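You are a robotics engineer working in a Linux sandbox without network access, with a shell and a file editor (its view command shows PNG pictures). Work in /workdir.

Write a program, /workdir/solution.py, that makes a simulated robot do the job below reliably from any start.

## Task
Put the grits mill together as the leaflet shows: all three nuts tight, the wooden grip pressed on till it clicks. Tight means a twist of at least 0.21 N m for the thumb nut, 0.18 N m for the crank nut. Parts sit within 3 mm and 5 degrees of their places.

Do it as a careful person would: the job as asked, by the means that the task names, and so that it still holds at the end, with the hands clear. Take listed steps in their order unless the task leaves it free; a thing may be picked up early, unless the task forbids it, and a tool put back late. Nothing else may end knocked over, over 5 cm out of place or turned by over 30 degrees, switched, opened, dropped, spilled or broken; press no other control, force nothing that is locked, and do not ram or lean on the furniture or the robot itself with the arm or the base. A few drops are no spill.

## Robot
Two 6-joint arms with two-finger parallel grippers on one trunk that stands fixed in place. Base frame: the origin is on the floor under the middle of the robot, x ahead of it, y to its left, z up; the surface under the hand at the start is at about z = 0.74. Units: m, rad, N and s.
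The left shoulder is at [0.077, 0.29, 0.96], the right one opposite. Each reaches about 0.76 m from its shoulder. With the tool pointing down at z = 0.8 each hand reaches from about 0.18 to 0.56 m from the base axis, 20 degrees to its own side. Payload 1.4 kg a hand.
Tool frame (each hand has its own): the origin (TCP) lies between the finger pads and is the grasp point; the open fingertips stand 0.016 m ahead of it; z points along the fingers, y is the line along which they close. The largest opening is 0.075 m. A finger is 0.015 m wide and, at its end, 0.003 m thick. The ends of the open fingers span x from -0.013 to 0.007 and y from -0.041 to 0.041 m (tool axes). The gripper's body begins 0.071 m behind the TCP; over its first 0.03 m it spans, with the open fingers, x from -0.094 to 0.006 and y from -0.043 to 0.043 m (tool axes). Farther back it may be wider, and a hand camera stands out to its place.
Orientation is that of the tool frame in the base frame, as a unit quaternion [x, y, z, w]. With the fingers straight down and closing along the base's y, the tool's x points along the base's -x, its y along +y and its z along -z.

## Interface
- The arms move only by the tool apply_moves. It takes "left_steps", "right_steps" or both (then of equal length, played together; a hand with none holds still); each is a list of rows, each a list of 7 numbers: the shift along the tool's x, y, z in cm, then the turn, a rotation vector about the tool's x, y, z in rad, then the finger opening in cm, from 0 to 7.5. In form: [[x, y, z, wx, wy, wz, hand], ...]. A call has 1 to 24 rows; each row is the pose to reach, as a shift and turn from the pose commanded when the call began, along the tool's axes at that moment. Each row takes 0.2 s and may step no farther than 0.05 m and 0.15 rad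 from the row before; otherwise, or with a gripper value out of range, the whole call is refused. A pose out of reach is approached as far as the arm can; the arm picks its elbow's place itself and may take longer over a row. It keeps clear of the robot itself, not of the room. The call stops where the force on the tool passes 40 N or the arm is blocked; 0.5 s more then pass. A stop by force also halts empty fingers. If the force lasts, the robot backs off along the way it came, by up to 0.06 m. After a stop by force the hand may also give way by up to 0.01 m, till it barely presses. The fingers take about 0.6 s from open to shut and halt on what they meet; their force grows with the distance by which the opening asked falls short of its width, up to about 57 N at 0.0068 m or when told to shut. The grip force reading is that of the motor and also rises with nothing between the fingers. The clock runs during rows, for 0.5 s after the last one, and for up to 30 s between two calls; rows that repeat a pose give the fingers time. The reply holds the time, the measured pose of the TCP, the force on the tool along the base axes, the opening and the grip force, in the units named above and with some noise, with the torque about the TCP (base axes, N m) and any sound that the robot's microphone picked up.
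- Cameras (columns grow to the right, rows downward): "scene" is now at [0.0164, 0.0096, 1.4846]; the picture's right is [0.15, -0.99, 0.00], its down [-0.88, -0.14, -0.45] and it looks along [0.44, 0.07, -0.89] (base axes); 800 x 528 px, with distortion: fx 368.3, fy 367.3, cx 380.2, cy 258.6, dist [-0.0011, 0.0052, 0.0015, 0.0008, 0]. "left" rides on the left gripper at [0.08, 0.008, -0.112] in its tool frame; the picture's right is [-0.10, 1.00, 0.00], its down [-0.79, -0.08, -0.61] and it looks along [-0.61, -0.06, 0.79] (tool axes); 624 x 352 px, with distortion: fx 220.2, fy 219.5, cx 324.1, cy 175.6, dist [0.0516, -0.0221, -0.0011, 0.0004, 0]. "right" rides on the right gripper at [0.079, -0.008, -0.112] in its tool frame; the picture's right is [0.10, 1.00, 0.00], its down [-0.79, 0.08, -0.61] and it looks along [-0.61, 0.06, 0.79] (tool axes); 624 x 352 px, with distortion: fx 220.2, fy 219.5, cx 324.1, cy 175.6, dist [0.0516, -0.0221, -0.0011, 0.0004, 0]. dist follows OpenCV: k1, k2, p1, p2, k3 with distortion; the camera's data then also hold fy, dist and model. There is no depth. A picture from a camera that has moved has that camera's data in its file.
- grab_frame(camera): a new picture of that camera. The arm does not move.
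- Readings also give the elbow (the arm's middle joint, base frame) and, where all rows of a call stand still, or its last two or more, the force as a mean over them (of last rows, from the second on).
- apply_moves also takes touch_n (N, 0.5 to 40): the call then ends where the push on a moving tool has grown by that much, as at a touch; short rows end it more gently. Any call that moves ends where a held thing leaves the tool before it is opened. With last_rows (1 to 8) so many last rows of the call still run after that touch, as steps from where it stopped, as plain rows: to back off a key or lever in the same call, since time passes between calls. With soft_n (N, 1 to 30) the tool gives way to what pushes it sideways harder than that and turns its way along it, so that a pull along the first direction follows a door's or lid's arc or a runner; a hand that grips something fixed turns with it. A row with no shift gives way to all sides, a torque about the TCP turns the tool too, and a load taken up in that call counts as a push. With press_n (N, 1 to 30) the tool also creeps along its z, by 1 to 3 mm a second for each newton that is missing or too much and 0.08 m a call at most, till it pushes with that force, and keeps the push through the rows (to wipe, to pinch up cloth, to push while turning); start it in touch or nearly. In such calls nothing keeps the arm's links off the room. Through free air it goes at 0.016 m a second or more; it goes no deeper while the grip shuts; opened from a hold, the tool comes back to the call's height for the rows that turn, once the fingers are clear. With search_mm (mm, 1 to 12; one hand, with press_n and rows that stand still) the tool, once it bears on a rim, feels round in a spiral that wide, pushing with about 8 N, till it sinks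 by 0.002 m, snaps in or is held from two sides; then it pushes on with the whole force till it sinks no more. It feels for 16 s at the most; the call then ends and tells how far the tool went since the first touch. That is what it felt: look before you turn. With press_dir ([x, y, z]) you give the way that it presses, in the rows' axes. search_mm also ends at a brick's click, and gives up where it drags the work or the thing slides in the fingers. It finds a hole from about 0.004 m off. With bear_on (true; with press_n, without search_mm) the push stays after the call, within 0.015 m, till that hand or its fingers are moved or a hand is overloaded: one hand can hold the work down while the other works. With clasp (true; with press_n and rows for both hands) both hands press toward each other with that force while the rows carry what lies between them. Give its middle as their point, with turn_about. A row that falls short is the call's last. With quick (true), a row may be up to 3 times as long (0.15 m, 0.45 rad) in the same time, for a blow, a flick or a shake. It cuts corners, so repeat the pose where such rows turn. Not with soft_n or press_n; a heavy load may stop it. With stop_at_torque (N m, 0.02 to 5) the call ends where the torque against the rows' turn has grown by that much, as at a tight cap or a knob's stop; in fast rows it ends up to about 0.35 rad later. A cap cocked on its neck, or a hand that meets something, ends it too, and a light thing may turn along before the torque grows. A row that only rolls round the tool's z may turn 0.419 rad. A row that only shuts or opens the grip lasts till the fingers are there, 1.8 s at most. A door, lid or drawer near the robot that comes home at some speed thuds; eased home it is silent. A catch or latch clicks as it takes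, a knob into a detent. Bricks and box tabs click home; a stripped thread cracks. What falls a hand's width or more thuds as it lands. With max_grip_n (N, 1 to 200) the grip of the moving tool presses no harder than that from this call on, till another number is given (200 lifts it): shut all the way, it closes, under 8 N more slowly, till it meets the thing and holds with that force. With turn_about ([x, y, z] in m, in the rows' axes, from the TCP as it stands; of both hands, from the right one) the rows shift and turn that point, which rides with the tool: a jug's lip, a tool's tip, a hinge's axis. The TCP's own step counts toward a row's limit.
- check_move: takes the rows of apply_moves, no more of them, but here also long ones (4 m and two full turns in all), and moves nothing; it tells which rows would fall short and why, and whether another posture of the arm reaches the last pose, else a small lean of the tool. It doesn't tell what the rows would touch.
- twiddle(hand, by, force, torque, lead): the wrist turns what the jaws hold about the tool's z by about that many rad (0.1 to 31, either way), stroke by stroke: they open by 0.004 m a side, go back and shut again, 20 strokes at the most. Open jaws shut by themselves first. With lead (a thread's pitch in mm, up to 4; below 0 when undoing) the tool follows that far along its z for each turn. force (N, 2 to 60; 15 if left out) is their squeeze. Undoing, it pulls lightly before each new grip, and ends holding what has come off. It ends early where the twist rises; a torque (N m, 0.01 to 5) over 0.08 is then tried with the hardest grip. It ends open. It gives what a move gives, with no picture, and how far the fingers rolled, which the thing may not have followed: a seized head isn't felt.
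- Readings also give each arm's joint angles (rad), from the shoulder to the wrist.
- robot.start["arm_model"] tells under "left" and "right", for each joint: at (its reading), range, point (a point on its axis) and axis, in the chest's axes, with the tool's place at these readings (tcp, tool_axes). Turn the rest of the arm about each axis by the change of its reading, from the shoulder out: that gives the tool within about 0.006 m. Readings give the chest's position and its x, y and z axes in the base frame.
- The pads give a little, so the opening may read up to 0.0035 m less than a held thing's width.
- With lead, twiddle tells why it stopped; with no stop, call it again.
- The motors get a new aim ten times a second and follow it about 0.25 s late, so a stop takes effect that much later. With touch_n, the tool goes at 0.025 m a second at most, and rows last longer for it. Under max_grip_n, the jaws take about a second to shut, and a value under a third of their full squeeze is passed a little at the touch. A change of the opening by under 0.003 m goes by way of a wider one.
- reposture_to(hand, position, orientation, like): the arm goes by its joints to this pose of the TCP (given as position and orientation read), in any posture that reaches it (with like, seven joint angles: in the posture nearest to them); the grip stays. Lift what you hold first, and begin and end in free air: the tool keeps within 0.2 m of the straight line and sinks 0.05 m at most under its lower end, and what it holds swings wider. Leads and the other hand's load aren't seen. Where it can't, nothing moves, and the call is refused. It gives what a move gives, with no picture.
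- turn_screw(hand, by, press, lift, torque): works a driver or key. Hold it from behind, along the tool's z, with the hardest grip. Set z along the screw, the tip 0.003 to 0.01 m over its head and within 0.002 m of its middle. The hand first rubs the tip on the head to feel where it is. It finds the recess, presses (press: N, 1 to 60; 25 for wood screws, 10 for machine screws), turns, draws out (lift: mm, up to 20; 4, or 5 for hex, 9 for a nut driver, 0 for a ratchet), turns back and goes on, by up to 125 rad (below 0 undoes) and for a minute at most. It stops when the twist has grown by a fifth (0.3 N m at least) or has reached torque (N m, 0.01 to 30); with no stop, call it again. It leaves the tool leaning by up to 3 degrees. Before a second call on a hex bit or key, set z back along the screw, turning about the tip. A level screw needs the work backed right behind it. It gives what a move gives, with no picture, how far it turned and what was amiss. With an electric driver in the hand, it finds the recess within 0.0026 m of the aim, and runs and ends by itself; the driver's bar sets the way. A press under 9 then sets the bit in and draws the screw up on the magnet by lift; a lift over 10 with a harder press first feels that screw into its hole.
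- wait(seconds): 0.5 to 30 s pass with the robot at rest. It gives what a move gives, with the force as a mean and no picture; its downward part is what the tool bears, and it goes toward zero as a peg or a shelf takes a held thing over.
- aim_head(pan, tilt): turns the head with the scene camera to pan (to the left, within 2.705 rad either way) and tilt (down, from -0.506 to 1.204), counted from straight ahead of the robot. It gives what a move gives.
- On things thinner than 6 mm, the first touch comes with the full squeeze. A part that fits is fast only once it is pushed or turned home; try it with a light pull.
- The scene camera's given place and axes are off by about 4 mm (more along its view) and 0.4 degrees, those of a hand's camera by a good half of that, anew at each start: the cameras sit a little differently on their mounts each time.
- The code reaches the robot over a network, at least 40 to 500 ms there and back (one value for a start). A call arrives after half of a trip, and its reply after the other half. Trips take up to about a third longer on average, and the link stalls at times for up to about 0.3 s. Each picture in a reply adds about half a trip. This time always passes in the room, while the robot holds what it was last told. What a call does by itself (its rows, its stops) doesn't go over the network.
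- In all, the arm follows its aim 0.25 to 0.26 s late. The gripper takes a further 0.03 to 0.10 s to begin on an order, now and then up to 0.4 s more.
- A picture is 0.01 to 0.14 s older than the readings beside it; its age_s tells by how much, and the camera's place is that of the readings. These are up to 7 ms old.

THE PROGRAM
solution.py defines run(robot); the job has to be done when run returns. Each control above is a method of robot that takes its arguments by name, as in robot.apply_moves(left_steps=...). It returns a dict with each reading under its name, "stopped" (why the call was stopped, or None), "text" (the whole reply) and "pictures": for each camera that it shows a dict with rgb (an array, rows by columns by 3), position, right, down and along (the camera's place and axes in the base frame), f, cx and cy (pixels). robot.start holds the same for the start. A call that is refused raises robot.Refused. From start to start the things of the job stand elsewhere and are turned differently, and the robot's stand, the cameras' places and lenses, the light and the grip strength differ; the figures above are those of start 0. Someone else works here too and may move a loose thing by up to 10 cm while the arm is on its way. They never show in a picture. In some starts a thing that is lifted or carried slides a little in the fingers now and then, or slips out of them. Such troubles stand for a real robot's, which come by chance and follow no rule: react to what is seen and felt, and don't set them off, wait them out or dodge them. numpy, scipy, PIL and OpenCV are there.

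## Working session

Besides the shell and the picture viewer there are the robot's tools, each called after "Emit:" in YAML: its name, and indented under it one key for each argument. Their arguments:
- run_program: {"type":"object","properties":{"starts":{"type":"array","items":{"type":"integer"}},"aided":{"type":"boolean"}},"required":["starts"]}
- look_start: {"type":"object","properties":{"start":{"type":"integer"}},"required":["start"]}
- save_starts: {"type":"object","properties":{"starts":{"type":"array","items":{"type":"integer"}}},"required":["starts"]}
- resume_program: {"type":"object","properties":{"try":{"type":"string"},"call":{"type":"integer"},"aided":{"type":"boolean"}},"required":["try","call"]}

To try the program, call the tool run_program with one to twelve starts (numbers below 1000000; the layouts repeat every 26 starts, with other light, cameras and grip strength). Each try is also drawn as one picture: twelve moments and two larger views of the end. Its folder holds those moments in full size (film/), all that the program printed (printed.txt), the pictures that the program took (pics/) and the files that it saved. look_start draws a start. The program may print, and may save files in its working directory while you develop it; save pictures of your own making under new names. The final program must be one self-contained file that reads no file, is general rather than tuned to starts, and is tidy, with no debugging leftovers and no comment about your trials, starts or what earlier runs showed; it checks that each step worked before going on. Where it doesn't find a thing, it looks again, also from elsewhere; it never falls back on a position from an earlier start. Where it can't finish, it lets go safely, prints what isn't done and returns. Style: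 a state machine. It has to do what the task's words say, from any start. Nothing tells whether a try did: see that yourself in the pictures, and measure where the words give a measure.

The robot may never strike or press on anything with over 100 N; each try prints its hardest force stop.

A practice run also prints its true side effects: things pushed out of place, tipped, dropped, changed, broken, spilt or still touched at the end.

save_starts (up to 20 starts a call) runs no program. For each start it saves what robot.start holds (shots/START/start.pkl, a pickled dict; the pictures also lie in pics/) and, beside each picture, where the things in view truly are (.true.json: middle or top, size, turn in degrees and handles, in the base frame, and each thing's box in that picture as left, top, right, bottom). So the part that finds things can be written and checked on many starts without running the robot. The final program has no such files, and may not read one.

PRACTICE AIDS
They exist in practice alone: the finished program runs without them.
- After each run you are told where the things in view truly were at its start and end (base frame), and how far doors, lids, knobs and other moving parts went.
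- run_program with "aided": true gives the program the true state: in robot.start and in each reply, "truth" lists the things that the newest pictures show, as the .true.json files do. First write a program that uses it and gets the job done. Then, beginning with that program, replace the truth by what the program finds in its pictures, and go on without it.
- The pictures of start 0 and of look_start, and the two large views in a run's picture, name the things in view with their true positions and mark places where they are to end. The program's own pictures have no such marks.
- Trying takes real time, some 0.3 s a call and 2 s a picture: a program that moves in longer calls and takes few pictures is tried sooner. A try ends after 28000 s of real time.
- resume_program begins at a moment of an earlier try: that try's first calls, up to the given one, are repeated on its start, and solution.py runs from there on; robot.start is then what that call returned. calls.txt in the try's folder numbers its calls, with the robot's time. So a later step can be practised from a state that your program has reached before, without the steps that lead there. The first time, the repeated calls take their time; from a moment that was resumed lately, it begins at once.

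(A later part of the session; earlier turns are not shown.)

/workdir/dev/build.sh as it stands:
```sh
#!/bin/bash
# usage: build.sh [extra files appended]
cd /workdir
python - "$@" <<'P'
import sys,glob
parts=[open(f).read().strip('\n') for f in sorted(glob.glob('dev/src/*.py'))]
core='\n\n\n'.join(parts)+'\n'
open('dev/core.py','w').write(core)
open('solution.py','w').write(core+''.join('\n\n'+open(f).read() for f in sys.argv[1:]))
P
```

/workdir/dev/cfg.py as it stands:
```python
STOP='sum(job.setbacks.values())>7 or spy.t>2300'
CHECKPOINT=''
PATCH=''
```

```bash
cd /workdir/dev; cat src/70_job.py
```

```text
# ---------------------------------------------------------------------------- the job

State = enum.Enum("State", "SURVEY CALIBRATE CHOOSE SEARCH DRAW_BASE FIND TOPPLE PICK SET_DOWN "
                           "INSERT PRESS LET_GO CHECK HOLD_CRANK SCREW EASE_CRANK STRAIGHTEN "
                           "INSPECT RECOVER GIVE_UP DONE")
OUTER_PARTS = ["pan", "case", "thumb nut 1", "thumb nut 2", "hopper", "crank", "crank nut", "grip"]
MOST_SETBACKS, MOST_VISITS, MOST_TIME = 6, 16, 3000


class Job(Worker):
    """The state machine: each state's method does its step and gives the next state."""

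    def __init__(self, robot):
        super().__init__(robot)
        self.state, self.todo, self.tightened = State.SURVEY, list(LEAFLET), set()
        self.setbacks, self.visits = Counter(), Counter()
        self.lane = None            # the shift that the base still has to make
        self.move = None            # what is being done with the part
        self.origin = None          # where it was taken from

    def run(self):
        while self.state is not State.DONE:
            self.step()

    def step(self):
        self.visits[self.name, self.state] += 1
        if (self.visits[self.name, self.state] > MOST_VISITS
                or self.setbacks[self.name] > MOST_SETBACKS or self.link.reading["t"] > MOST_TIME):
            self.state = State.GIVE_UP
        try:
            self.state = getattr(self, self.state.name.lower())()
        except Setback as setback:
            print(f"{self.name}: {setback}")
            self.setbacks[self.name] += 1
            self.arm.mishaps.append(self.arm.joints)
            self.state = State.RECOVER

    # ------------------------------------------------------------------------ getting ready

    def survey(self):
        """Find the table, the boards, the base and the parts from above."""
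        world, eyes, tries = self.world, self.eyes, self.setbacks["base"]
        self.use(None)
        self.link.call("aim_head", pan=0.05 + 0.06 * tries * (-1) ** tries, tilt=1.05)
        view = eyes.take_picture("scene")
        eyes.balance_white(view, at_height(GRID[42:112:2, 80:330:2].reshape(-1, 2), TABLE))
        eyes.find_table(view)
        world.things = []
        for name in [*BOARDS, "base"]:
            if not eyes.recognise(view, name):
                raise Setback(f"the {name} is not to be seen")
        world.mill = ["base"]
        self.overlook()
        return State.CALIBRATE

    def calibrate(self):
        """Learn each arm's errors from two looks at the base."""
        for arm, aside in product(self.arms, (0.5, -0.5)):
            self.look_at(self.world.middle("base"), 0.13, [arm], aside)
        return State.CHOOSE

    def choose(self):
        """Take up the leaflet's next part, once all are found and the base is within reach."""
        if not self.todo:
            self.name = "spindle"
            return State.STRAIGHTEN
        world, self.lane = self.world, None
        self.overlook()
        missing = [name for name in self.todo if name not in world.things]
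        if missing:
            self.name = missing[0]
            return State.SEARCH
        if world.mill == ["base"] and self.visits["base", State.DRAW_BASE] < 5:
            self.lane = self.planner.lane()
        if self.lane is None:
            self.name = self.todo[0]
            return State.CHECK if self.name in world.mill else State.FIND
        in_the_way = [name for name, found in self.planner.in_lane(self.lane).items() if found]
        self.name = max(in_the_way, key=lambda name: shape_of(name).height, default="base")
        return State.FIND if in_the_way else State.DRAW_BASE

    def search(self):
        """Look over the table with the hands, from where the part was last seen outward."""
        world, name, table = self.world, self.name, self.world.table
        spots = [np.array([table.front + x, y, TABLE + 0.02]) for x in (-0.02, 0.18, 0.38)
                 for y in np.linspace(table.right + 0.12, table.left - 0.12, 6)]
        if name in world.things:
            spots.sort(key=lambda spot: norm(spot - world.middle(name)))
        for spot in spots:
            view = self.look_at(spot, 0.12, self.arms, SIDEWAYS[self.setbacks[name] % 3])
            if view and self.recognise(view, name, spot):
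                return State.CHOOSE
        self.setbacks[name] += 1
        raise Setback("it is nowhere to be seen")

    def draw_base(self):
        """Slide the base nearer by its boss."""
        world = self.world
        arm, grasp, _, target, _ = self.planner.shove("base", grasps_of("base"), self.lane)
        self.take_hold("base", arm, grasp)
        in_hand = inv(arm.pose) @ world.pose("base")
        arm.haul((target - world.pose("base"))[:3, 3] * (1, 1, 0))
        self.check_grip()
        world.put("base", None, world.resting("base", levelled(arm.pose @ in_hand)), FLAT)
        self.release(arm)
        self.look_at_mill()
        return State.CHOOSE

    # ------------------------------------------------------------------------ moving a part

    def find(self):
        """Look closely at the part."""
        world, name = self.world, self.name
        spot = world.middle(name)
        view = self.look_at(spot, shape_of(name).height / 2 + 0.06, self.arms,
                            SIDEWAYS[self.setbacks[name] % 3])
        if not (view and self.recognise(view, name, spot)):
            return State.SEARCH
        if norm(world.middle(name) - spot) > 0.05:
            return State.FIND
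        if self.is_fast():
            self.mount(name, max(world.off_seat(name)[2, 3], 0), UNCHECKED)
            return self.go_on(needs_screwing=self.part.tight)
        return State.TOPPLE if name == "crank" and tilt_of(world.pose(name)) > 1 else State.PICK

    def topple(self):
        """Tip a crank that lies on its side back onto its face, by the rim of its hub."""
        pose = self.world.pose("crank")
        face = unit(pose[:3, 2] * (1, 1, 0))
        rim = Hold(inv(pose) @ shift(*pose[:3, 3] + 0.024 * face + (0, 0, 0.012)), 0.002)
        arm, grasp, _, target, _ = self.planner.shove(
            "crank", [grasp_at(rim, yaw, EASY_PITCH, 0) for yaw in YAWS], -0.036 * face)
        self.use(arm)
        arm.opening = grasp.opening
        arm.go(pose @ grasp.pose @ shift(z=-APPROACH))
        if arm.reach(pose @ grasp.pose):
            arm.slide(target @ grasp.pose, 0.004)
        self.release(arm)
        return State.FIND

    def pick(self):
        """Take the part and lift it."""
        world, name = self.world, self.name
        self.move = arm, grasp, turn, _, final = self.planner.next_move(name, self.lane)
        self.take_hold(name, arm, grasp._replace(pose=turn @ grasp.pose))
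        self.origin = world.pose(name) @ turn
        off = to_twist(inv(self.origin @ grasp.pose) @ arm.pose) * (1, 0, 1, 0, 1, 0)
        world.put(name, f"{arm.side} hand", arm.pose @ inv(grasp.pose @ from_twist(off)), IN_HAND,
                  arm.pose @ shift(*PAD))
        world.held[arm.side] = name
        arm.slide(self.way_out(self.origin) @ arm.pose)
        self.check_grip()
        return State.INSERT if final else State.SET_DOWN

    def set_down(self):
        """Leave the part on the ground, out of the way or for a better grasp."""
        world, arm, target = self.world, self.arm, self.move.target
        arm.go(self.way_out(target) @ target @ arm.grasp)
        self.eyes.follow(self.eyes.look(arm.side), self.name, SLID, arm.grasp @ shift(*PAD))
        arm.slide(shift(z=-0.015) @ self.way_out(target) @ target @ arm.grasp)
        arm.descend(shift(z=-0.002) @ target @ arm.grasp)
        world.put(self.name, None, world.pose(self.name), UNEVEN)
        self.release(arm)
        return State.FIND if self.lane is None and target is not self.origin else State.CHOOSE

    def insert(self):
        """Bring the part over its seat and down through each tight spot."""
        arm, part, self.link.clicked = self.arm, self.part, False
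        arm.go(shift(z=part.clear - part.seat) @ self.move.target @ arm.grasp)
        self.look_at_mill()
        arm.slide(self.over_seat(max(part.clear - 0.008, part.gates[0].height + HOVER)))
        for gate in part.gates:
            self.lower(gate.height + HOVER)
            self.pass_gate(gate)
        if self.name == "grip":
            return State.PRESS
        if not part.tight:
            self.lower(part.seat - 0.002)
        return State.LET_GO

    def press(self):
        """Push the grip on, harder each time, till it clicks; a fresh hold frees a cocked one."""
        arm, home = self.arm, self.over_seat(self.part.seat - 0.002)
        for forces in ((0, 4, 8), (4, 8, 12), (8, 14, 18), (12, 22)):
            for force in forces:
                arm.slide(home, 0.004, (0, 0, -force))
                if self.link.clicked:
                    return State.LET_GO
            if self.is_fast():
                self.take_fresh_hold()
                home = shift(z=-0.004) @ arm.pose
        raise Setback("it does not click")

    def let_go(self):
        """Leave the part in the mill."""
        self.mount(self.name, max(self.world.off_seat(self.name)[2, 3], 0), UNCHECKED)
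        self.release(self.arm)
        return State.CHECK

    def check(self):
        """See that the part sits in its place, from other sides too if it seems not to."""
        world, name = self.world, self.name
        rise = world.off_seat(name)[2, 3]
        for aside in SIDEWAYS:
            self.mount(name, rise, UNCHECKED)
            if aside or norm(self.arm.pose[:3, 3] - world.middle(name)) > 0.15:
                view = self.look_at(world.middle(name), 0.09, self.arms, aside)
            else:
                view = self.look_at_mill()
            if view and self.sits(view, name, 0.011 if self.part.tight else 0.004):
                break
        else:
            world.mill.remove(name)
            self.tightened.discard(name)
            raise Setback("it does not sit in its place")
        screwed_home = name in self.tightened and self.sits(view, name)
        return self.go_on(needs_screwing=self.part.tight and not screwed_home)

    def go_on(self, needs_screwing):
        """What follows for a part that is in its place."""
        name = self.name
        if needs_screwing:
            self.tightened.discard(name)
            return State.HOLD_CRANK if name == "crank nut" else State.SCREW
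        if name == "grip" and not self.link.clicked:
            return State.GIVE_UP
        if name != "crank":
            self.mount(name, 0, SEATED)
        self.todo.remove(name)
        for arm in self.arms:
            arm.mishaps.clear()
        return State.CHOOSE

    def sits(self, view, name, most_rise=0.003):
        off = self.world.off_seat(name)
        most_tilt = 0.087 + DROOP * (name == "crank" and "crank nut" in self.todo)
        return ((view.scores.get(name) or 0) > BORNE_OUT and norm(off[:2, 3]) < 0.004
                and off[2, 3] < most_rise and tilt_of(off) < most_tilt)

    # ------------------------------------------------------------------------ the nuts

    def hold_crank(self):
        """Swing the crank toward the free hand, which then holds its pin."""
        world, hold = self.world, self.planner.crank_hold()
        if not hold.angle:
            self.take_hold("crank", hold.arm, hold.grasp)
            self.holder = hold.arm
            return State.SCREW
        arm, grasp, angle, _ = self.planner.stroke(
            "crank", grasps_of("crank"), hold.angle, self.arms)
        self.take_hold("crank", arm, grasp)
        arm.turn(arm.pose, world.pose("crank")[:3, 3], angle * eased(abs(angle) / 0.1))
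        world.estimate.frame["crank"] = turn_z(angle) @ world.estimate.frame["crank"]
        self.release(arm)
        self.look_at_mill()
        return State.HOLD_CRANK

    def screw(self):
        """Run the nut down stroke by stroke, and wring it tight where it stops."""
        world, name = self.world, self.name
        arm, grasp, sweep, _ = self.planner.nut_stroke(
            name, [arm for arm in self.arms if arm is not self.holder],
            [self.holder.pose] if self.holder else [])
        self.take_hold(name, arm, grasp)
        centre, rise = world.seat(name)[:3, 3], np.clip(world.off_seat(name)[2, 3], 0, 0.007)
        home = world.seat(name) @ turn_z(yaw_of(world.off_seat(name))) @ grasp.pose
        stopped, frictions, turned = False, [], 0.0
        while name not in self.tightened:
            if turned > rise / THREAD + 25:
                raise Setback("it does not come tight")
            start = shift(z=max(rise - turned * THREAD, 0)) @ home
            if turned:
                back = wrap(yaw_of(arm.pose @ inv(start)) + 2) - 2
                arm.set_fingers(grasp.width + 0.011)
                arm.turn(start, centre, back * (1 - eased(-back / 0.35)), quick=True)
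                self.close()
            if stopped:
                stopped = False
                if self.wring(start, centre, np.median(frictions or 0.1)) > 1.25 * self.part.tight:
                    self.tightened.add(name)
            else:
                stopped = arm.turn(start, centre, sweep * eased(-sweep / 0.135),
                                   force=(0, 0, -1.5), stop_at_torque=0.27)
                frictions += [] if stopped else [arm.reads("torque")[2]]
            turned += max(2 - wrap(yaw_of(arm.pose @ inv(start)) + 2), 0.5)
        self.mount(name, 0, UNCHECKED)
        if self.holder:
            return State.EASE_CRANK
        self.release(arm)
        return State.CHECK

    def ease_crank(self):
        """Bring the crank back to the middle of its play on the spindle, which the nut holds."""
        arm, holder = self.arm, self.holder
        self.take_fresh_hold(pause=3)
        holder.turn(holder.pose, self.world.pose("crank")[:3, 3], -CRANK_PLAY * eased(3))
        self.mount("crank", 0, SEATED)
        self.release(arm)
        self.release(holder)
        self.holder = None
        return State.CHECK

    # ------------------------------------------------------------------------ the end

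    def straighten(self):
        """Push the spindle upright in its bearing with one finger; the grip left it leaning."""
        world, nut = self.world, "crank nut"

        def miss():
            return (world.pose("base")[:3, 3] - world.middle(nut)) * (1, 1, 0)

        if self.visits[self.name, State.STRAIGHTEN] > 3 or norm(miss()) < 0.0012:
            return State.INSPECT
        arm, grasp, _, _ = self.planner.nut_stroke(nut, self.arms, steps=1, across=unit(miss()))
        self.close_in(nut, arm, grasp)
        start = arm.pose
        way = start[:3, 1] * np.sign(start[:3, 1] @ miss())
        for push in (grasp.opening - grasp.width) / 2 + np.arange(0.002, 0.016, 0.0015):
            arm.slide(shift(*way * push) @ start, 0.003)
            self.look_at_mill()
            if miss() @ way < -0.0008:
                break
        arm.slide(shift(*way * 0.002) @ start, 0.004)
        self.release(arm)
        self.look_at_mill()
        return State.STRAIGHTEN

    def inspect(self):
        """See from several sides that the parts still sit in their places, and stand back."""
        world, unseen = self.world, OUTER_PARTS
        for aside, arm in product(SIDEWAYS, self.arms):
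            if unseen and self.look_at(world.middle(unseen[-1]), 0.1, [arm], aside):
                view = self.look_at_mill()
                unseen = [name for name in unseen if not self.sits(view, name)]
        self.use(None)
        print(f"Not seen in place: {', '.join(unseen)}" if unseen else "The mill is together.")
        return State.DONE

    def recover(self):
        """Get free after a setback, and start that part afresh."""
        world, arm = self.world, self.arm
        if arm.held and not arm.is_empty() and not self.is_fast():
            arm.slide(shift(z=-0.02) @ self.way_out(world.pose(self.name)) @ arm.pose)
            if self.move.final and self.setbacks[self.name] % 2:
                return State.INSERT
            self.move = self.move._replace(target=self.origin, final=False)
            return State.SET_DOWN
        if arm.held and self.move.final and norm(world.off_seat(self.name)[:2, 3]) < 0.01:
            self.mount(self.name, 0.006 * bool(self.part.tight), UNCHECKED)
        elif arm.held:
            world.put(self.name, None, world.resting(self.name, world.pose(self.name)), UNEVEN)
        self.release(arm)
        if self.holder:
            self.release(self.holder)
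            self.holder = None
        return State.CHOOSE if world.mill else State.SURVEY

    def give_up(self):
        """Put back what is held, take the hands away and tell what is left."""
        try:
            if self.arm.held and not self.arm.is_empty() and not self.is_fast():
                self.move = self.move._replace(target=self.origin)
                self.recover()
                self.set_down()
            self.recover()
            self.use(None)
        except Setback as setback:
            print(f"{self.name}: {setback}")
        print("Not done:", ", ".join(self.todo))
        return State.DONE


def run(robot):
    Job(robot).run()
```

```bash
cd /workdir/dev; cat src/65_skills.py; cat dbg.sh
```

```text
# ---------------------------------------------------------------------------- handwork

PLAINEST_FIRST = ["case", "runner stone", "hopper", "pan", "bed stone", "crank", "thumb nut 1",
                  "thumb nut 2", "grip", "crank nut", "spindle"]
LARGE_PARTS = ["base", "pan", "runner stone", "case", "hopper"]
LEANT = np.array([0, 0, 0, 0.012, 0.012, 0])
IN_HAND = np.array([0.002, 0.0005, 0.0015, 0.015, 0.04, 0.015])
SLID = (0.005, 0.0005, 0.005, 0.03, 0.2, 0.06)
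SHOVED = (0.01, 0.01, 0, 0, 0, 0.1)
UNCHECKED = (0.001, 0.001, 0.004, 0.03, 0.03, 0.05)
SEATED = (0.0007, 0.0007, 0.0005, 0.007, 0.007, 0.02)
HOVER, DIP, SUNK = 0.005, 0.007, 0.0035
OFFSETS = np.vstack([(0, 0, 0), circle(0.0015, 0, 6), circle(0.003, 0, 8)])[:, :2]
RUB = np.vstack([circle(0.003, 0, 8), (0.003, 0, 0), (0, 0, 0)])
KEY_STEP, KEY_STEPS = 0.15, 7
WIGGLE = np.array([1, 1, 0, -1, -1, 0])
FIRST_TURN, TRIAL_PULL, TRIAL_SWAY = 0.7, 0.012, 0.008
SIDEWAYS = (0.0, 0.7, -0.7)


class Worker:
    """The looks and moves that the steps of the job are made of."""

    def __init__(self, robot):
        self.link = Link(robot)
        self.world = World(self.link)
        self.eyes = Eyes(self.world)
        self.arms = [Arm(side, self.world) for side in SIDES]
        self.planner = Planner(self.world, self.arms)
        self.name, self.arm = "base", self.arms[0]      # the part and the arm at work
        self.holder = None                              # the arm that holds the crank still
        self.width = 0.0                                # the width of what was last taken

    @property
    def part(self):
        return part_of(self.name)

    def use(self, arm):
        """Work with one arm, or with none; the idle ones get out of the way."""
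        for other in sorted(self.arms, key=lambda other: other is not self.arm):
            if other not in (arm, self.holder):
                other.park()
        self.arm = arm or self.arm

    def overlook(self):
        """Look from above for every loose part that is not where it was."""
        world = self.world
        self.use(None)
        view = self.eyes.take_picture("scene")
        names = ["base"] + [name for name in PLAINEST_FIRST if name not in world.mill]
        stale = [name for name in names if name in world.things and self.eyes.misses(view, name)]
        stale += world.mill[1:] * ("base" in stale)
        world.things = [name for name in world.things if name not in stale]
        for name in names:
            if name not in world.things and not self.recognise(view, name) and name in stale:
                world.things.append(name)
            world.things += [name for name in world.mill if name not in world.things]

    def recognise(self, view, name, near=None):
        """Look for a part where it was and on the ground; for the spindle first in its socket."""
        world = self.world
        sockets = [Guess(0, world.pose(board) @ turn_z(yaw) @ shift(*SOCKET), UPRIGHT, -0.25)
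                   for board, yaw in product(BOARDS, (0, PI))]
        if name == "spindle" and self.eyes.adopt(view, name, sockets):
            world.put("socket", None, levelled(world.pose(name)), 0)
            return True
        likely = [Guess(0, world.pose(name), UNEVEN, 0.03)] if name in world.things else []
        return self.eyes.recognise(view, name, near, likely)

    def look_at(self, point, distance, arms, aside=0.0):
        """Take a picture of a point with the handier arm; None if none can."""
        choices = [(*arm.viewpoint(point, distance, aside), arm) for arm in arms]
        pose, _, arm = min(choices, key=lambda choice: choice[1]
                           + 2 * norm(point - shoulder(choice[2].side)))
        if pose is None:
            return None
        self.use(arm)
        arm.opening = 0.06
        arm.go(pose)
        return self.eyes.look(arm.side)

    def look_at_mill(self):
        """Take a picture from where the hand is, and make sure of the mill and the load."""
        world, arm = self.world, self.arm
        if arm.held:
            self.check_grip()
            world.estimate.loosen(arm.held, 0.3 * IN_HAND, arm.grasp @ shift(*PAD))
        if "spindle" in world.mill:
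            world.estimate.loosen("spindle", LEANT / (1 if "crank" in world.mill else 4), BEARING)
        view = self.eyes.look(arm.side)
        if arm.held and self.eyes.follow(view, arm.held, SLID, arm.grasp @ shift(*PAD)) < BORNE_OUT:
            raise Setback("it sits oddly in the fingers")
        if view.scores.get("base") is not None and view.scores["base"] < BORNE_OUT:
            self.eyes.follow(view, "base", SHOVED, turns=(0, 0.2, -0.2), least=BORNE_OUT + 0.12)
            large = [name for name in LARGE_PARTS if name in world.mill]
            scores = self.eyes.fit(view, large, COARSE[2:]).values()
            if max((score for score in scores if score is not None), default=1) < BORNE_OUT:
                raise Setback("the base is not where it was")
        if arm.held == "grip" and view.scores.get("crank") == 0:
            raise Setback("the crank is not where it was")
        return view

    def close_in(self, name, arm, grasp):
        """Come up to a part, look at it once more and set the open fingers round it."""
        world = self.world
        self.use(arm)
        arm.opening = grasp.opening
        arm.go(world.pose(name) @ grasp.pose @ shift(z=-APPROACH))
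        if name in world.mill:
            gone = self.look_at_mill().scores.get(name) == 0
        else:
            gone = self.eyes.misses(self.eyes.look(arm.side, [name]), name)
            world.settle(name)
        if gone:
            raise Setback(f"the {name} is not where it was")
        goal = world.pose(name) @ grasp.pose
        arm.slide(goal @ shift(z=-0.02))
        if not arm.reach(goal):
            raise Setback("the fingers met something")

    def take_hold(self, name, arm, grasp):
        self.close_in(name, arm, grasp)
        self.width = grasp.width
        self.close()

    def close(self):
        self.arm.set_fingers(0)
        self.check_grip()

    def take_fresh_hold(self, pause=0.5):
        """Open the fingers for a moment, so that the part can settle."""
        self.arm.relax()
        self.arm.set_fingers(self.width + 0.011)
        self.link.call("wait", seconds=pause)
        self.close()

    def check_grip(self):
        if not self.arm.grips(self.width):
            raise Setback("the fingers do not have it")

    def release(self, arm):
        """Let go and draw the fingers back."""
        self.world.held.pop(arm.side, None)
        if arm.opening == 0:
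            if not arm.is_empty():
                arm.relax()
            arm.set_fingers(min(float(arm.reads("grip_width")) + 0.015, 0.075))
        arm.slide(arm.pose @ shift(z=-APPROACH))

    def way_out(self, pose):
        """The shift that frees the part from a pose, in the mill or under the stand too."""
        rise = RISE
        if self.part.host in self.world.mill:
            off = (inv(self.world.seat(self.name)) @ pose)[:3, 3]
            rise = max(RISE, (self.part.clear - self.part.seat - off[2]) * (norm(off[:2]) < 0.05))
        under = STAND_FRONT + 0.005 - apply(pose, shape_of(self.name).points)[:, 0].min()
        return shift(1.5 * max(under, 0), 0, rise)

    def over_seat(self, height, turn=0.0):
        """The tool's pose that holds the part square over its seat, at a height."""
        yaw = yaw_of(self.world.off_seat(self.name)) + turn + self.yaw_miss()
        return (self.world.seat(self.name) @ shift(z=height - self.part.seat) @ turn_z(yaw)
                @ self.arm.grasp)

    def yaw_miss(self):
        """The turn that brings the case's ears over the studs."""
        return -wrap(yaw_of(self.world.off_seat("case")), PI) if self.name == "case" else 0.0

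    def lower(self, height):
        """Let the part down to a height, and free it where it catches."""
        for _ in range(3):
            if (self.arm.descend(self.over_seat(height))
                    or self.world.height(self.name) < self.part.seat + 0.006):
                return
            self.pass_gate(Gate(self.world.height(self.name)))
        raise Setback("it jams on its way down")

    def pass_gate(self, gate):
        """Set the part down on a tight spot, shifted or turned anew each time, till it sinks in."""
        world, arm, name = self.world, self.arm, self.name
        offsets = np.vstack([np.zeros((KEY_STEPS * gate.keyed, 2)), OFFSETS])
        passes = self.takes_thread if self.part.tight else self.sinks_in
        if name == "crank nut":
            passes, offsets = self.takes_spindle, OFFSETS[[0, 7, 11, 9, 13]]
        for attempt, offset in enumerate(offsets):
            if world.height(name) < gate.height + HOVER / 2:
                arm.slide(self.over_seat(gate.height + HOVER))
            if attempt and gate.keyed:
                turn = -KEY_STEP * (-1) ** ((attempt - 1) // KEY_STEPS)
                arm.slide(self.over_seat(gate.height + HOVER, turn))
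            self.look_at_mill()
            off = world.off_seat(name)
            if tilt_of(off) > 0.03 or norm(off[:2, 3]) > 0.005:
                arm.slide(self.over_seat(gate.height + HOVER))
            if passes(gate, self.land(gate, offset)):
                return
        raise Setback("it does not go on")

    def takes_spindle(self, gate, pressed):
        """Rub and turn the crank nut onto its thread; tells whether it took.

        The spindle comes up with a pull, so the nut is only eased off its tip and tried sideways.
        """
        world, arm = self.world, self.arm
        arm.play(arm.solve(np.array([shift(*step) @ pressed for step in RUB])))
        arm.turn(pressed, world.pose(self.name)[:3, 3], -FIRST_TURN * eased(5))
        low = arm.pose
        for lift in (0.006, 0.009, 0.012):
            if (arm.pose - low)[2, 3] < 0.003:
                arm.slide(shift(z=lift) @ low, 0.006)
        if arm.sway(TRIAL_SWAY) > 0.7:
            arm.slide(self.over_seat(gate.height + HOVER, FIRST_TURN))
            return False
        arm.slide(shift(z=-0.002) @ low, 0.004)
        return True

    def takes_thread(self, gate, pressed):
        """Turn a nut a little and try it with a light pull; one that comes away is turned back."""
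        world, arm, name = self.world, self.arm, self.name
        arm.turn(pressed, world.pose(name)[:3, 3], -FIRST_TURN * eased(5))
        low = world.height(name)
        arm.slide(shift(z=TRIAL_PULL) @ arm.pose, 0.006)
        if world.height(name) < low + 0.45 * TRIAL_PULL:
            arm.relax()
            return True
        arm.slide(self.over_seat(gate.height + HOVER, FIRST_TURN))
        return False

    def sinks_in(self, gate, pressed):
        """Wiggle a part that has not sunk in yet; tells whether it has then."""
        world, arm, name = self.world, self.arm, self.name
        stone = "stone" in name

        def depth():
            return gate.height - world.height(name)

        if depth() < SUNK:
            arm.turn(pressed, world.pose(name)[:3, 3], (0.03 if name == "case" else 0.08) * WIGGLE)
        if not gate.keyed or depth() < (SUNK / 2 if stone else SUNK):
            return depth() > SUNK
        pressed = self.over_seat(gate.height - 2 * DIP)
        arm.slide(pressed, 0.004)
        if stone and depth() < 2 * SUNK:
            arm.turn(pressed, world.pose(name)[:3, 3], 0.14 * WIGGLE)
        return depth() > 2 * SUNK

    def is_fast(self):
        """Whether the part must not be lifted: a nut on its thread, or the grip far on its pin."""
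        world, name, part = self.world, self.name, self.part
        if part.host not in world.mill or name not in world.things:
            return False
        aside, rise = norm(world.off_seat(name)[:2, 3]), world.off_seat(name)[2, 3]
        if part.tight:
            return aside < 0.005 and -0.02 < rise < part.gates[0].height - part.seat + 0.002
        return name == "grip" and aside < 0.012 and -0.02 < rise < 0.008

    def land(self, gate, offset):
        """Line the part up by the wrist and let it down by the shoulder; gives the aim."""
        world, arm = self.world, self.arm
        target = apply(world.seat(self.name), (*offset, gate.height + gate.mouth - self.part.seat))
        for tries_left in (3, 2, 1, 0):
            mouth = apply(world.pose(self.name), (0, 0, gate.mouth))
            rate = point_rates(arm.side, arm.joints, mouth)[:, 1]
            angle = (target - mouth)[2] / rate[2]
            miss = np.r_[(target - mouth - rate * angle)[:2], self.yaw_miss()]
            if norm(miss * (1, 1, 0.07)) < 0.0006 or not tries_left:
                break
            arm.nudge(mouth, miss)
        angle -= DIP / rate[2]
        pressed = shift(*rate * angle) @ arm.pose
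        arm.play([arm.joints - SHOULDER_LIFT * angle * share for share in eased(2)])
        return pressed

    def wring(self, start, centre, friction):
        """Turn a nut on till it is well tight or proves to run free; gives the greatest twist."""
        arm, tight, twist, done = self.arm, self.part.tight, 0.0, 0.0
        for more in (0.5, 0.15, 0.15, 0.2, 0.2):
            arm.turn(start, centre, -done - more * eased(more / 0.06), force=(0, 0, -1))
            twist, done = max(twist, arm.reads("torque")[2] - friction), done + more
            if not 0.5 * tight < twist < 1.7 * tight:
                break
        return twist

    def mount(self, name, rise, spread):
        """Count a part as in the mill, so far above its seat."""
        world = self.world
        pose = world.seat(name) @ shift(z=rise) @ turn_z(yaw_of(world.off_seat(name)))
        world.put(name, part_of(name).host, pose, spread, pose)
        if name not in world.mill:
            world.mill.append(name)
#!/bin/bash
# usage: dbg.sh [STOP-expr] [try call] [patch]
cd /workdir
python - "$@" <<'P'
import sys,pickle,base64
a=sys.argv[1:]+['']*4
ck=base64.b64encode(pickle.load(open(f'runs/{a[1]}/cks.pkl','rb'))[int(a[2])]).decode() if a[1] else ''
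open('dev/cfg.py','w').write(f'STOP={a[0] or "False"!r}\nCHECKPOINT={ck!r}\nPATCH={a[3]!r}\n')
P
dev/build.sh dev/truthlib.py dev/cfg.py dev/debug.py
```

```bash
cd /workdir/dev; cat src/50_arm.py; ls; ls /workdir; ls /workdir/* | head -60
```

```text
# ---------------------------------------------------------------------------- moving an arm

STIFFNESS = np.array([80, 80, 80, 10, 10, 10.0])
SHOULDER_LIFT = np.array([0, -1.0, 0, 0, 0, 0])
PAD = np.array([-0.0015, 0, 0.007])     # the point between the fingers that takes a part
LINE_OF_SIGHT = np.linspace((0.07, 0, -0.096, 0.022), (0.025, 0, -0.022, 0.012), 7)


def eased(count):
    """Shares of a way for about count full steps, with a soft start and end."""
    steps = np.r_[0.5, np.ones(max(int(count), 0)), 0.6, 0.25]
    return np.cumsum(steps) / steps.sum()


class Arm:
    """One arm. Poses are true ones, and the commands lead the joints by their friction."""

    def __init__(self, side, world):
        self.side, self.world, self.link = side, world, world.link
        self.aim, self.opening = forward(side, self.joints)[0], 0.05
        self.lag = np.zeros(6)          # how far the joints fell short in the last nudges
        self.mishaps = []               # the postures in which the present part went wrong
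        spot = shoulder(side) + (0.115, 0.11 * SIDES[side], 0.08)
        self.rest = inverse(side, pointing_down(spot, bearing(side, spot), 0.25))

    @property
    def joints(self):
        return self.link.joints[self.side]

    @property
    def pose(self):
        return self.world.pose(f"{self.side} hand")

    @property
    def held(self):
        return self.world.held.get(self.side)

    @property
    def grasp(self):
        """The tool's pose in the frame of the part that it holds."""
        return inv(self.world.estimate.frame[self.held])

    def reads(self, what):
        return np.asarray(self.link.reading[f"{self.side}_{what}"])

    def solve(self, poses):
        """The joint readings at which the tool truly has these poses."""
        estimate = self.world.estimate
        foot, hand = (inv(estimate.frame[f"{self.side} {node}"]) for node in ("foot", "hand"))
        return inverse(self.side, foot @ poses @ hand) - estimate.joint_errors[self.side]

    def reachable(self, pose):
        """A pose, leant about the fingers as little as it takes to come within reach."""
        axis = turn_z(bearing(self.side, pose[:3, 3]))[:3, 1] @ pose[:3, :3]
        for lean in sorted(np.linspace(-0.4, 0.4, 81), key=abs):
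            leant = pose @ from_twist(np.r_[0, 0, 0, lean * axis])
            if slack(self.solve(leant)) > 0.02:
                return leant
        return pose

    def lead(self, joints, way, force):
        """How far the command must lie from the joints to move them one way and exert a force."""
        far = (UPPER_ARM * np.sin(joints[1]) - 0.35
               + FOREARM * np.sin(joints[1] + joints[2] - ELBOW_BEND))
        up = np.array([0.005, 0.018 + 0.045 * far, 0.010, 0.011, 0.011, 0.009])
        down = np.array([0.005, 0.025 + 0.06 * far, 0.018, 0.011, 0.011, 0.009])
        loads = [(PAD, force * np.ones(3))]
        if self.held:
            loads.append((apply(inv(self.grasp), shape_of(self.held).centre),
                          (0, 0, part_of(self.held).weight)))
        tool = forward(self.side, joints)[0]
        torque = sum(push @ point_rates(self.side, joints, apply(tool, at)) for at, push in loads)
        return (up - down) / 2 + way * (up + down) / 2 + torque / STIFFNESS + self.lag

    def send(self, commands, **options):
        """Command poses as they are read; tells whether a stop on torque ended the move."""
        rows, haste = [self.aim], 3 if options.get("quick") else 1
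        for command in commands:
            last = rows[-1]
            step = to_twist(inv(last) @ command)
            count = int(max(norm(step[:3]) / 0.048, norm(step[3:]) / 0.145) / haste) + 1
            rows += [last @ from_twist(step * (k + 1) / count) for k in range(count)]
        for first in range(1, len(rows), 21):
            batch = rows[first:first + 21]
            twists = [to_twist(inv(self.aim) @ row) for row in batch]
            options[f"{self.side}_steps"] = [
                np.r_[100 * twist[:3], twist[3:], 100 * self.opening].tolist() for twist in twists]
            reply = self.link.call("apply_moves", **options)
            self.aim = batch[-1]
            trouble = reply["stopped"] or ("out of reach" in reply["text"] and "out of reach")
            if trouble:
                self.aim = forward(self.side, self.joints)[0]
                self.link.adrift.update(SIDES)
                if "stop_at_torque" in options and "torque" in trouble:
                    return True
                raise Setback(f"the {self.side} arm stopped: {trouble}")
        return False

    def regain_aim(self):
        """Command the pose where the hand is; where that is refused, it is tried again later."""
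        aim = forward(self.side, self.joints + self.lead(self.joints, 0, 0))[0]
        with suppress(Setback):
            self.link.call("reposture_to", hand=self.side, position=aim[:3, 3].tolist(),
                           orientation=Rotation.from_matrix(aim[:3, :3]).as_quat().tolist(),
                           like=self.reads("joint angles").tolist())
            self.aim = aim
            self.link.adrift.remove(self.side)

    def play(self, postures, force=0.0, **options):
        """Go through joint postures, one to a row."""
        if slack(np.array(postures)).min() < min(0, slack(self.joints) - 0.03):
            raise Setback(f"the {self.side} arm does not reach that far")
        if self.side in self.link.adrift:
            self.regain_aim()
        last, way, commands = self.joints, np.zeros(6), []
        for joints in postures:
            moves = np.abs(joints - last) > 0.0015
            way, last = np.where(moves, np.sign(joints - last), way), np.where(moves, joints, last)
            led = np.clip(joints + self.lead(joints, way, force),
                          JOINT_LOW + 0.015, JOINT_HIGH - 0.015)
            commands.append(forward(self.side, led)[0])
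        return self.send(commands + commands[-1:], **options)

    def slide(self, pose, speed=0.015, force=0.0):
        """Go straight to a pose, by about speed metres a row."""
        start, self.lag = self.pose, np.zeros(6)
        twist = to_twist(inv(start) @ self.reachable(pose))
        shares = eased(max(norm(twist[:3]) / speed, norm(twist[3:]) / 0.1))
        self.play(self.solve(np.array([start @ from_twist(twist * k) for k in shares])), force)

    def reach(self, pose):
        """Go gently to a pose and make up for a miss; tells whether the hand got there."""
        self.slide(pose, 0.008)
        miss = (pose - self.pose)[:3, 3]
        if norm(miss) > 0.003:
            self.slide(shift(*miss / 2) @ pose)
        return norm((pose - self.pose)[:3, 3]) < 0.005

    def descend(self, pose):
        """Go down to a pose in short legs; tells whether nothing held the hand up."""
        start = self.pose
        twist = to_twist(inv(start) @ pose)
        legs = int(norm(twist[:3]) / 0.02) + 1
        for leg in range(legs):
            stop = start @ from_twist(twist * (leg + 1) / legs)
            self.slide(stop, 0.008)
            if self.pose[2, 3] > stop[2, 3] + 0.006:
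                return False
        return True

    def haul(self, way):
        """Draw a heavy thing along, easing its weight and pulling harder where the hand lags."""
        start, pull = self.pose, 10.0
        legs = int(norm(way) / 0.025) + 1
        for leg in range(1, legs + 3):
            stop = shift(*way * min(leg / legs, 1)) @ start
            self.slide(stop, 0.008, pull * unit(way) + (0, 0, 9))
            behind = (stop - self.pose)[:3, 3] @ unit(way)
            pull = np.clip(pull + 150 * behind, 0, 14.5)
            if leg >= legs and behind < 0.008:
                break

    def turn(self, pose, centre, angles, **options):
        """Swing a pose through angles about the vertical through centre."""
        return self.play(self.solve(np.array([spin(centre, angle) @ pose for angle in angles])),
                         **options)

    def relax(self):
        self.play([self.joints])

    def nudge(self, point, miss):
        """Move a point that rides with the tool by a small x, y and yaw, by the wrist alone."""
        rates = np.r_[point_rates(self.side, self.joints, point)[:2, 3:],
                      0.1 * forward(self.side, self.joints)[1][5:, 3:]]
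        step = np.linalg.solve(rates.T @ rates + 0.0003 * np.eye(3), rates.T @ (miss * (1, 1, 0.1)))
        goal, wrist = self.joints + np.r_[0, 0, 0, step], np.repeat([0, 1], 3)
        self.play([goal - run_up * wrist for run_up in (0.012, 0.012, 0.006, 0)])
        self.lag = np.clip(self.lag + 0.8 * (goal - self.joints) * wrist, -0.02, 0.02)

    def sway(self, way):
        """Swing the fingers a small way to both sides by the wrist; gives the share they made."""
        middle, step = self.joints, np.array([0, 0, 0, 0, way / WRIST_TO_TOOL[2], 0])
        ends = []
        for share in (1, -1, 0):
            self.play(self.along(np.array([self.joints, middle + share * step]), 0.03))
            ends.append(self.joints[4])
        return (ends[0] - ends[1]) / (2 * step[4])

    def set_fingers(self, opening):
        self.opening = opening
        self.send([self.aim] * 2)

    def is_empty(self):
        return self.reads("grip_width") < 0.0007

    def grips(self, width):
        return width - 0.0045 < self.reads("grip_width") < width + 0.003 and not self.is_empty()

    def gaps(self, poses, balls, obstacles):
        """The free room round each ball at each pose.

        The robot keeps clear of its own upper arm and stand by the poses as it reads them.
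        """
        joints, points = self.solve(poses), np.c_[balls[:, :3], np.ones(len(balls))].T
        centres, as_read = (np.swapaxes(tool[..., :3, :] @ points, -1, -2)
                            for tool in (poses, forward(self.side, joints)[0]))
        swing, lift = np.moveaxis(joints[..., None, :2], -1, 0)
        upper_arm = np.stack([np.sin(lift) * np.cos(swing),
                              np.sin(lift) * np.sin(swing) * -SIDES[self.side], np.cos(lift)], -1)
        offsets = as_read - shoulder(self.side)
        along = np.clip((offsets * upper_arm).sum(-1, keepdims=True), 0, UPPER_ARM)
        own = np.minimum(norm(offsets - along * upper_arm, axis=-1) - 0.068,
                         stand_distance(as_read) - 0.005)
        return np.minimum(own, obstacles.distance(centres)) - balls[:, 3]

    def strain(self, poses):
        """A cost for how hard poses are to reach, and for how like those that went wrong."""
        joints = self.solve(poses)
        spare = slack(joints)
        cost = (4 * np.maximum(0.4 - spare, 0) + 0.15 * np.abs(joints[..., 5])
                + 0.3 * np.abs(joints[..., 4] - PI / 2))
        likeness = sum(np.exp(-4 * norm(joints - mishap, axis=-1) ** 2) for mishap in self.mishaps)
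        return np.where(spare < 0.08, np.inf, cost + np.maximum(likeness, likeness ** 4))

    def crowding(self, poses, balls, obstacles):
        """A cost for how little room there is round the hand at poses."""
        needed = np.clip(0.4 * balls[:, 3], 0.0006, 0.006)
        gaps = self.gaps(poses, balls, obstacles)
        room, close = (gaps / needed).min(-1), np.clip(1 - gaps / 0.008, 0, 1).sum(-1)
        sight = self.gaps(poses, LINE_OF_SIGHT, obstacles).min(-1)
        cost = 0.4 * np.maximum(3 - room, 0) + 0.08 * close + 1.5 * (sight < 0)
        return np.where(room < 1, np.inf, cost)

    def balls(self):
        """The room that the hand and its load take up."""
        balls = hand_balls(round(max(self.opening, float(self.reads("grip_width"))), 3))
        if self.held:
            points = apply(inv(self.grasp), shape_of(self.held).cloud(0.01))
            balls = np.vstack([balls, at_height(points, 0.002)])
        return balls

    def travel(self, goal):
        """Go to a joint posture, over whatever is in the way."""
        estimate, balls = self.world.estimate, self.balls()
        obstacles = self.world.obstacles(hands=[estimate.pose(side) for side in SIDES
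                                                if side != self.side])
        foot, errors = estimate.frame[f"{self.side} foot"], estimate.joint_errors[self.side]
        best, widest = None, -np.inf
        for first, second in sorted(product((0, 0.12, 0.25, 0.4, 0.6, 0.85), repeat=2), key=sum):
            corners = np.array([self.joints, self.joints + first * SHOULDER_LIFT,
                                goal + second * SHOULDER_LIFT, goal])
            tools = np.array([foot @ forward(self.side, joints + errors)[0]
                              for joints in self.along(corners, 0.05)])
            gaps = self.gaps(tools, balls, obstacles).min(1)
            from_ends = [gaps[end] - 0.002 + 0.2 * norm(tools[:, :3, 3] - tools[end, :3, 3], axis=1)
                         for end in (0, -1)]
            spare = (gaps - np.minimum(np.minimum(*from_ends), 0.025)).min()
            if spare > widest:
                best, widest = corners, spare
            if spare >= 0:
                break
        self.play(self.along(best, 0.1))
        estimate.loosen(self.side, (0.001, 0.0015, 0.0015, 0.002, 0.002, 0.002))

    @staticmethod
    def along(corners, pace):
        lengths = norm(np.diff(corners, axis=0) * (1.2, 1.4, 1, 0.7, 0.8, 0.8), axis=1) + 1e-6
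        marks = np.r_[0, np.cumsum(lengths)]
        stops = eased(marks[-1] / pace) * marks[-1]
        return np.array([np.interp(stops, marks, column) for column in corners.T]).T

    def go(self, pose):
        self.travel(self.solve(self.reachable(pose)))

    def park(self):
        if np.abs(self.joints - self.rest).max() > 0.1:
            self.travel(self.rest)
            self.link.adrift.add(self.side)

    def viewpoint(self, point, distance, aside=0.0):
        """A free pose with the fingers aimed at a point, and how awkward it is."""
        choices = np.array(list(product(np.linspace(-1.8, 1.8, 13), np.linspace(-0.9, 1.1, 11),
                                        (0, 0.04, 0.08))))
        poses = np.array([pointing_down(point, bearing(self.side, point) + yaw, pitch)
                          @ shift(z=-distance - more) for yaw, pitch, more in choices])
        cost = np.abs(choices - (aside, 0.1, 0)) @ (0.4, 1, 10)
        sight = (poses @ self.world.mounts[self.side])[:, :3, 3] - point
        cost += 2 * (point[0] + sight[:, 0] / np.maximum(sight[:, 2], 0.01) * (STAND_TOP - point[2])
                     < STAND_FRONT + 0.01)
        cost[slack(self.solve(poses)) < 0.08] = np.inf
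        obstacles = self.world.obstacles()
        for index in np.argsort(cost)[:np.isfinite(cost).sum()]:
            if self.gaps(poses[index], self.balls(), obstacles).min() > 0.02:
                return poses[index], cost[index]
        return None, np.inf

ba.py
bm.py
build.sh
c1.py
c2.py
cfg.py
ck.py
cmds.py
core.py
data.py
dbg.sh
debug.py
dims.json
dump.py
e1.py
e2.py
e3.py
e4.py
ed.py
fake.py
fr.py
fr2.py
geo.py
ims.py
j4.py
key.py
kin.py
lay.py
lg.py
lib0.py
lib1.py
lib2.py
mont.py
nutlog.py
o.sh
plot.py
pr1.py
pr2.py
pr3.py
pr4.py
pr5.py
pr6.py
pr7.py
rp.py
show.py
src
src020
src_v1
stat.py
t1.py
t10.py
t11.py
t12.py
t13.py
t14.py
t15.py
t16.py
t2.py
t3.py
t4.py
t5.py
t6.py
t7.py
t8.py
t9.py
t_b.py
t_c.py
t_d.py
t_f1.py
t_f2.py
t_h.py
t_k.py
t_k2.py
t_l.py
t_m.py
t_n.py
t_n2.py
t_p.py
t_s.py
t_t.py
t_u.py
t_y.py
tr.py
truthlib.py
vis.py
dev
p
pics
runs
shots
solution.py
start0
v
/workdir/solution.py

/workdir/dev:
ba.py
bm.py
build.sh
c1.py
c2.py
cfg.py
ck.py
cmds.py
core.py
data.py
dbg.sh
debug.py
dims.json
dump.py
e1.py
e2.py
e3.py
e4.py
ed.py
fake.py
fr.py
fr2.py
geo.py
ims.py
j4.py
key.py
kin.py
lay.py
lg.py
lib0.py
lib1.py
lib2.py
mont.py
nutlog.py
o.sh
plot.py
pr1.py
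pr2.py
pr3.py
pr4.py
pr5.py
pr6.py
pr7.py
rp.py
show.py
src
src020
src_v1
stat.py
t1.py
t10.py
t11.py
t12.py
t13.py
t14.py
t15.py
```

```bash
cd /workdir/dev; cat debug.py; cat o.sh; cat build.sh; ls ../runs | tail -15
```

```text
import pickle, traceback, time, io, gzip, base64
np.set_printoptions(suppress=True,linewidth=250,precision=1)
class _Pick(pickle.Pickler):
    def persistent_id(s,o):
        if isinstance(o,type) and globals().get(o.__name__) is o and o.__module__==Job.__module__: return o.__name__
        if isinstance(o,State): return 'State.'+o.name
        if isinstance(o,_Spy): return 'ROBOT'
class _Unpick(pickle.Unpickler):
    def persistent_load(s,k): return s.robot if k=='ROBOT' else eval(k)
class _Spy:
    def __init__(s,robot): s.r=robot; s.Refused=robot.Refused; s.start=robot.start; s.n=0; s.log=[]; s.truth={}; s.t=robot.start['t']; s.out=open('out.txt','w'); s.keep('start',{},robot.start)
    def say(s,*a): s.out.write(' '.join(map(str,a))+'\n'); s.out.flush()
    def keep(s,c,k,r):
        s.t=r.get('t',s.t); s.now=r.get('truth') or []
        e={a:b for a,b in r.items() if a!='pictures'}
        if c in('start','grab_frame'): e['pictures']={a:{x:(cv2.imencode('.png',np.ascontiguousarray(y))[1] if x=='rgb' else y) for x,y in p.items()} for a,p in r.get('pictures',{}).items()}
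        s.log.append((c,k,e))
        for l in r.get('text','').split('\n'):
            if 'heard' in l or 'reach' in l or 'stopped' in l: s.say('  !',s.n,l[:200])
    def __getattr__(s,c):
        def f(**k):
            r=getattr(s.r,c)(**k); s.n+=1; s.keep(c,k,r); return r
        return f
def _truth_of(job,spy,name):
    c=job.world.middle(name); ts=[t for t in spy.now if TNAMES.get(t['name'])==kind_of(name)]
    return min(ts,key=lambda t:norm(c-t['centre']),default=None)
def _cmp(job,spy,name):
    w=job.world
    if name not in w.things: return ''
    t=_truth_of(job,spy,name); b=_truth_of(job,spy,'base')
    if b: spy.truth['base']=b
    if not t: return ''
    e=(w.middle(name)-t['centre'])*1000; b=spy.truth.get('base'); s=f'e{e.round()}'
    if b and name!='base' and part_of(name).host in w.mill and norm(w.off_seat(name)[:2,3])<.03:
        B=shift(*b['centre'][:2],TABLE)@turn_z(yaw_of(w.pose('base'))+wrap(np.radians(b['yaw'])-yaw_of(w.pose('base')),PI))
        s=f"est{apply(inv(w.pose('base')),w.middle(name))*1000-[0,0,shape_of(name).centre[2]*1000]} true{apply(inv(B),t['centre'])*1000-[0,0,shape_of(name).centre[2]*1000]}"
    return s+f" tilt {np.degrees(tilt_of(w.pose(name))):.0f}/{t['tilt']} yaw {np.degrees(yaw_of(w.pose(name))):.0f}/{t['yaw']:.0f}"
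def _instrument(get,spy):
    def after(cls,name,fn):
        f=getattr(cls,name)
        def g(s,*a,**k):
            r=f(s,*a,**k)
            try: fn(s,r,*a,**k)
            except Exception: spy.say('dbg',traceback.format_exc()[-200:])
            return r
        setattr(cls,name,g)
    cmp=lambda n=None:_cmp(get(),spy,n or get().name)
    ab=lambda n:n[:2]+n[-1]
    after(Eyes,'look',lambda s,v,c,also=():spy.say('  look',spy.n,c[0],' '.join(f'{ab(n)}{x*100:.0f}' for n,x in v.scores.items() if x is not None and (x<.45 or n in('base',get().name))),cmp()))
    after(Eyes,'recognise',lambda s,r,v,n,*a:spy.say('  rec',spy.n,v.camera[0],n,r,cmp(n) if r else ''))
    after(Worker,'look_at_mill',lambda s,r:s.arm.held and spy.say('   mill',cmp()))
    after(Worker,'land',lambda s,r,g,o:spy.say('  land',g.height,o*1000,cmp()))
    for f in('takes_thread','sinks_in','takes_spindle'): after(Worker,f,lambda s,r,g,p:spy.say('  passed',r,cmp()))
    after(Eyes,'find_crank',lambda s,r,v:spy.say('   crank',round(r['crank'] or -1,2),cmp('crank')))
    after(Arm,'nudge',lambda s,r,p,m:get().state is State.STRAIGHTEN and spy.say('  nudge',m*1000,cmp('crank nut')))
    after(Arm,'sway',lambda s,r,w:spy.say('  sway',round(r,2),cmp()))
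    after(Worker,'lower',lambda s,r,h:spy.say('  lower',round(h,3),cmp()))
    after(Worker,'take_hold',lambda s,r,n,a,g:spy.say('  hold',n,a.reads('grip_width')*1000,a.reads('grip_force'),to_twist(inv(s.world.pose(n)@g.pose)@a.pose)*1000,cmp(n)))
    after(Worker,'release',lambda s,r,a:spy.say('  released',cmp()))
    after(Arm,'turn',lambda s,r,p,c,a,**k:'force' in k and spy.say('  turn',spy.n,round(a[-1],2),r,'Mz',s.reads('torque')[2],'F',s.reads('wrist_force'),'w',s.reads('grip_width'),cmp(),(_truth_of(get(),spy,'crank') or {}).get('yaw') if 'crank' in s.world.mill else ''))
    after(Arm,'slide',lambda s,r,p,v=0,f=0:np.any(f) and spy.say('  push',f,s.reads('wrist_force'),(s.pose-p)[:3,3]*1000,cmp()))
    after(Planner,'next_move',lambda s,m,n,l:spy.say('  plan',m.arm.side,round(m.grasp.dislike,2),m.final,m.target[:3,3]*100))
    after(Planner,'shove',lambda s,m,n,g,l:spy.say('  drag',m.arm.side,round(m.grasp.dislike,2),l*100))
    after(Planner,'stroke',lambda s,m,*a:spy.say('  stroke',m.arm.side,round(m.grasp.dislike,2),round(m.angle,2)))
    after(Planner,'crank_hold',lambda s,m:spy.say('  crank_hold',m.arm.side,round(m.grasp.dislike,2),round(m.angle,2)))
def run(robot):
    spy=_Spy(robot); cks={}
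    if CHECKPOINT:
        u=_Unpick(io.BytesIO(gzip.decompress(base64.b64decode(CHECKPOINT)))); u.robot=spy; spy.n,job=u.load(); exec(PATCH)
    else: job=Job(spy); exec(PATCH,globals(),{'job':job})
    _instrument(lambda:job,spy); real=print; msgs=[]
    globals()['print']=lambda *a:(spy.say('>>>',*a),msgs.append(' '.join(a)[:70]))
    try:
        while job.state is not State.DONE:
            b=io.BytesIO(); rd=job.link.reading; job.link.reading={k:v for k,v in rd.items() if k not in('pictures','truth')}; _Pick(b).dump((spy.n,job)); job.link.reading=rd; cks[spy.n]=gzip.compress(b.getvalue(),1)
            spy.say(f'#{spy.n} t{spy.t:.0f} cpu{time.process_time():.0f}',job.state.name,job.name); job.step()
            if eval(STOP): msgs.append('debug stop'); break
    except Exception: spy.say(traceback.format_exc()); msgs.append(traceback.format_exc()[-250:])
    globals()['print']=real; print(f't{spy.t:.0f}',' | '.join(msgs)[-600:])
    pickle.dump(spy.log,open('log.pkl','wb')); pickle.dump(cks,open('cks.pkl','wb'))
sed -e 's/  */ /g' -e 's/\. / /g' -e 's/\.\]/]/g' -e 's/\[ /[/g' -e 's/ \]/]/g' -e 's/, /,/g' -e 's/\b0\./\./g' -e 's/  */ /g' -e 's/ tilt / T/' -e 's/ yaw / Y/' -e 's/ cpu[0-9]*//' -e 's/thumb nut /tn/' -e 's/ stone//' /workdir/runs/$1/out.txt | cut -c1-${2:-400}
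#!/bin/bash
# usage: build.sh [extra files appended]
cd /workdir
python - "$@" <<'P'
import sys,glob
parts=[open(f).read().strip('\n') for f in sorted(glob.glob('dev/src/*.py'))]
core='\n\n\n'.join(parts)+'\n'
open('dev/core.py','w').write(core)
open('solution.py','w').write(core+''.join('\n\n'+open(f).read() for f in sys.argv[1:]))
P
020_start153
021_start0
022_start141
023_start156
023_start159
023_start163
023_start166
023_start170
023_start172
023_start173
023_start177
023_start178
023_start179
023_start180
023_start181
```

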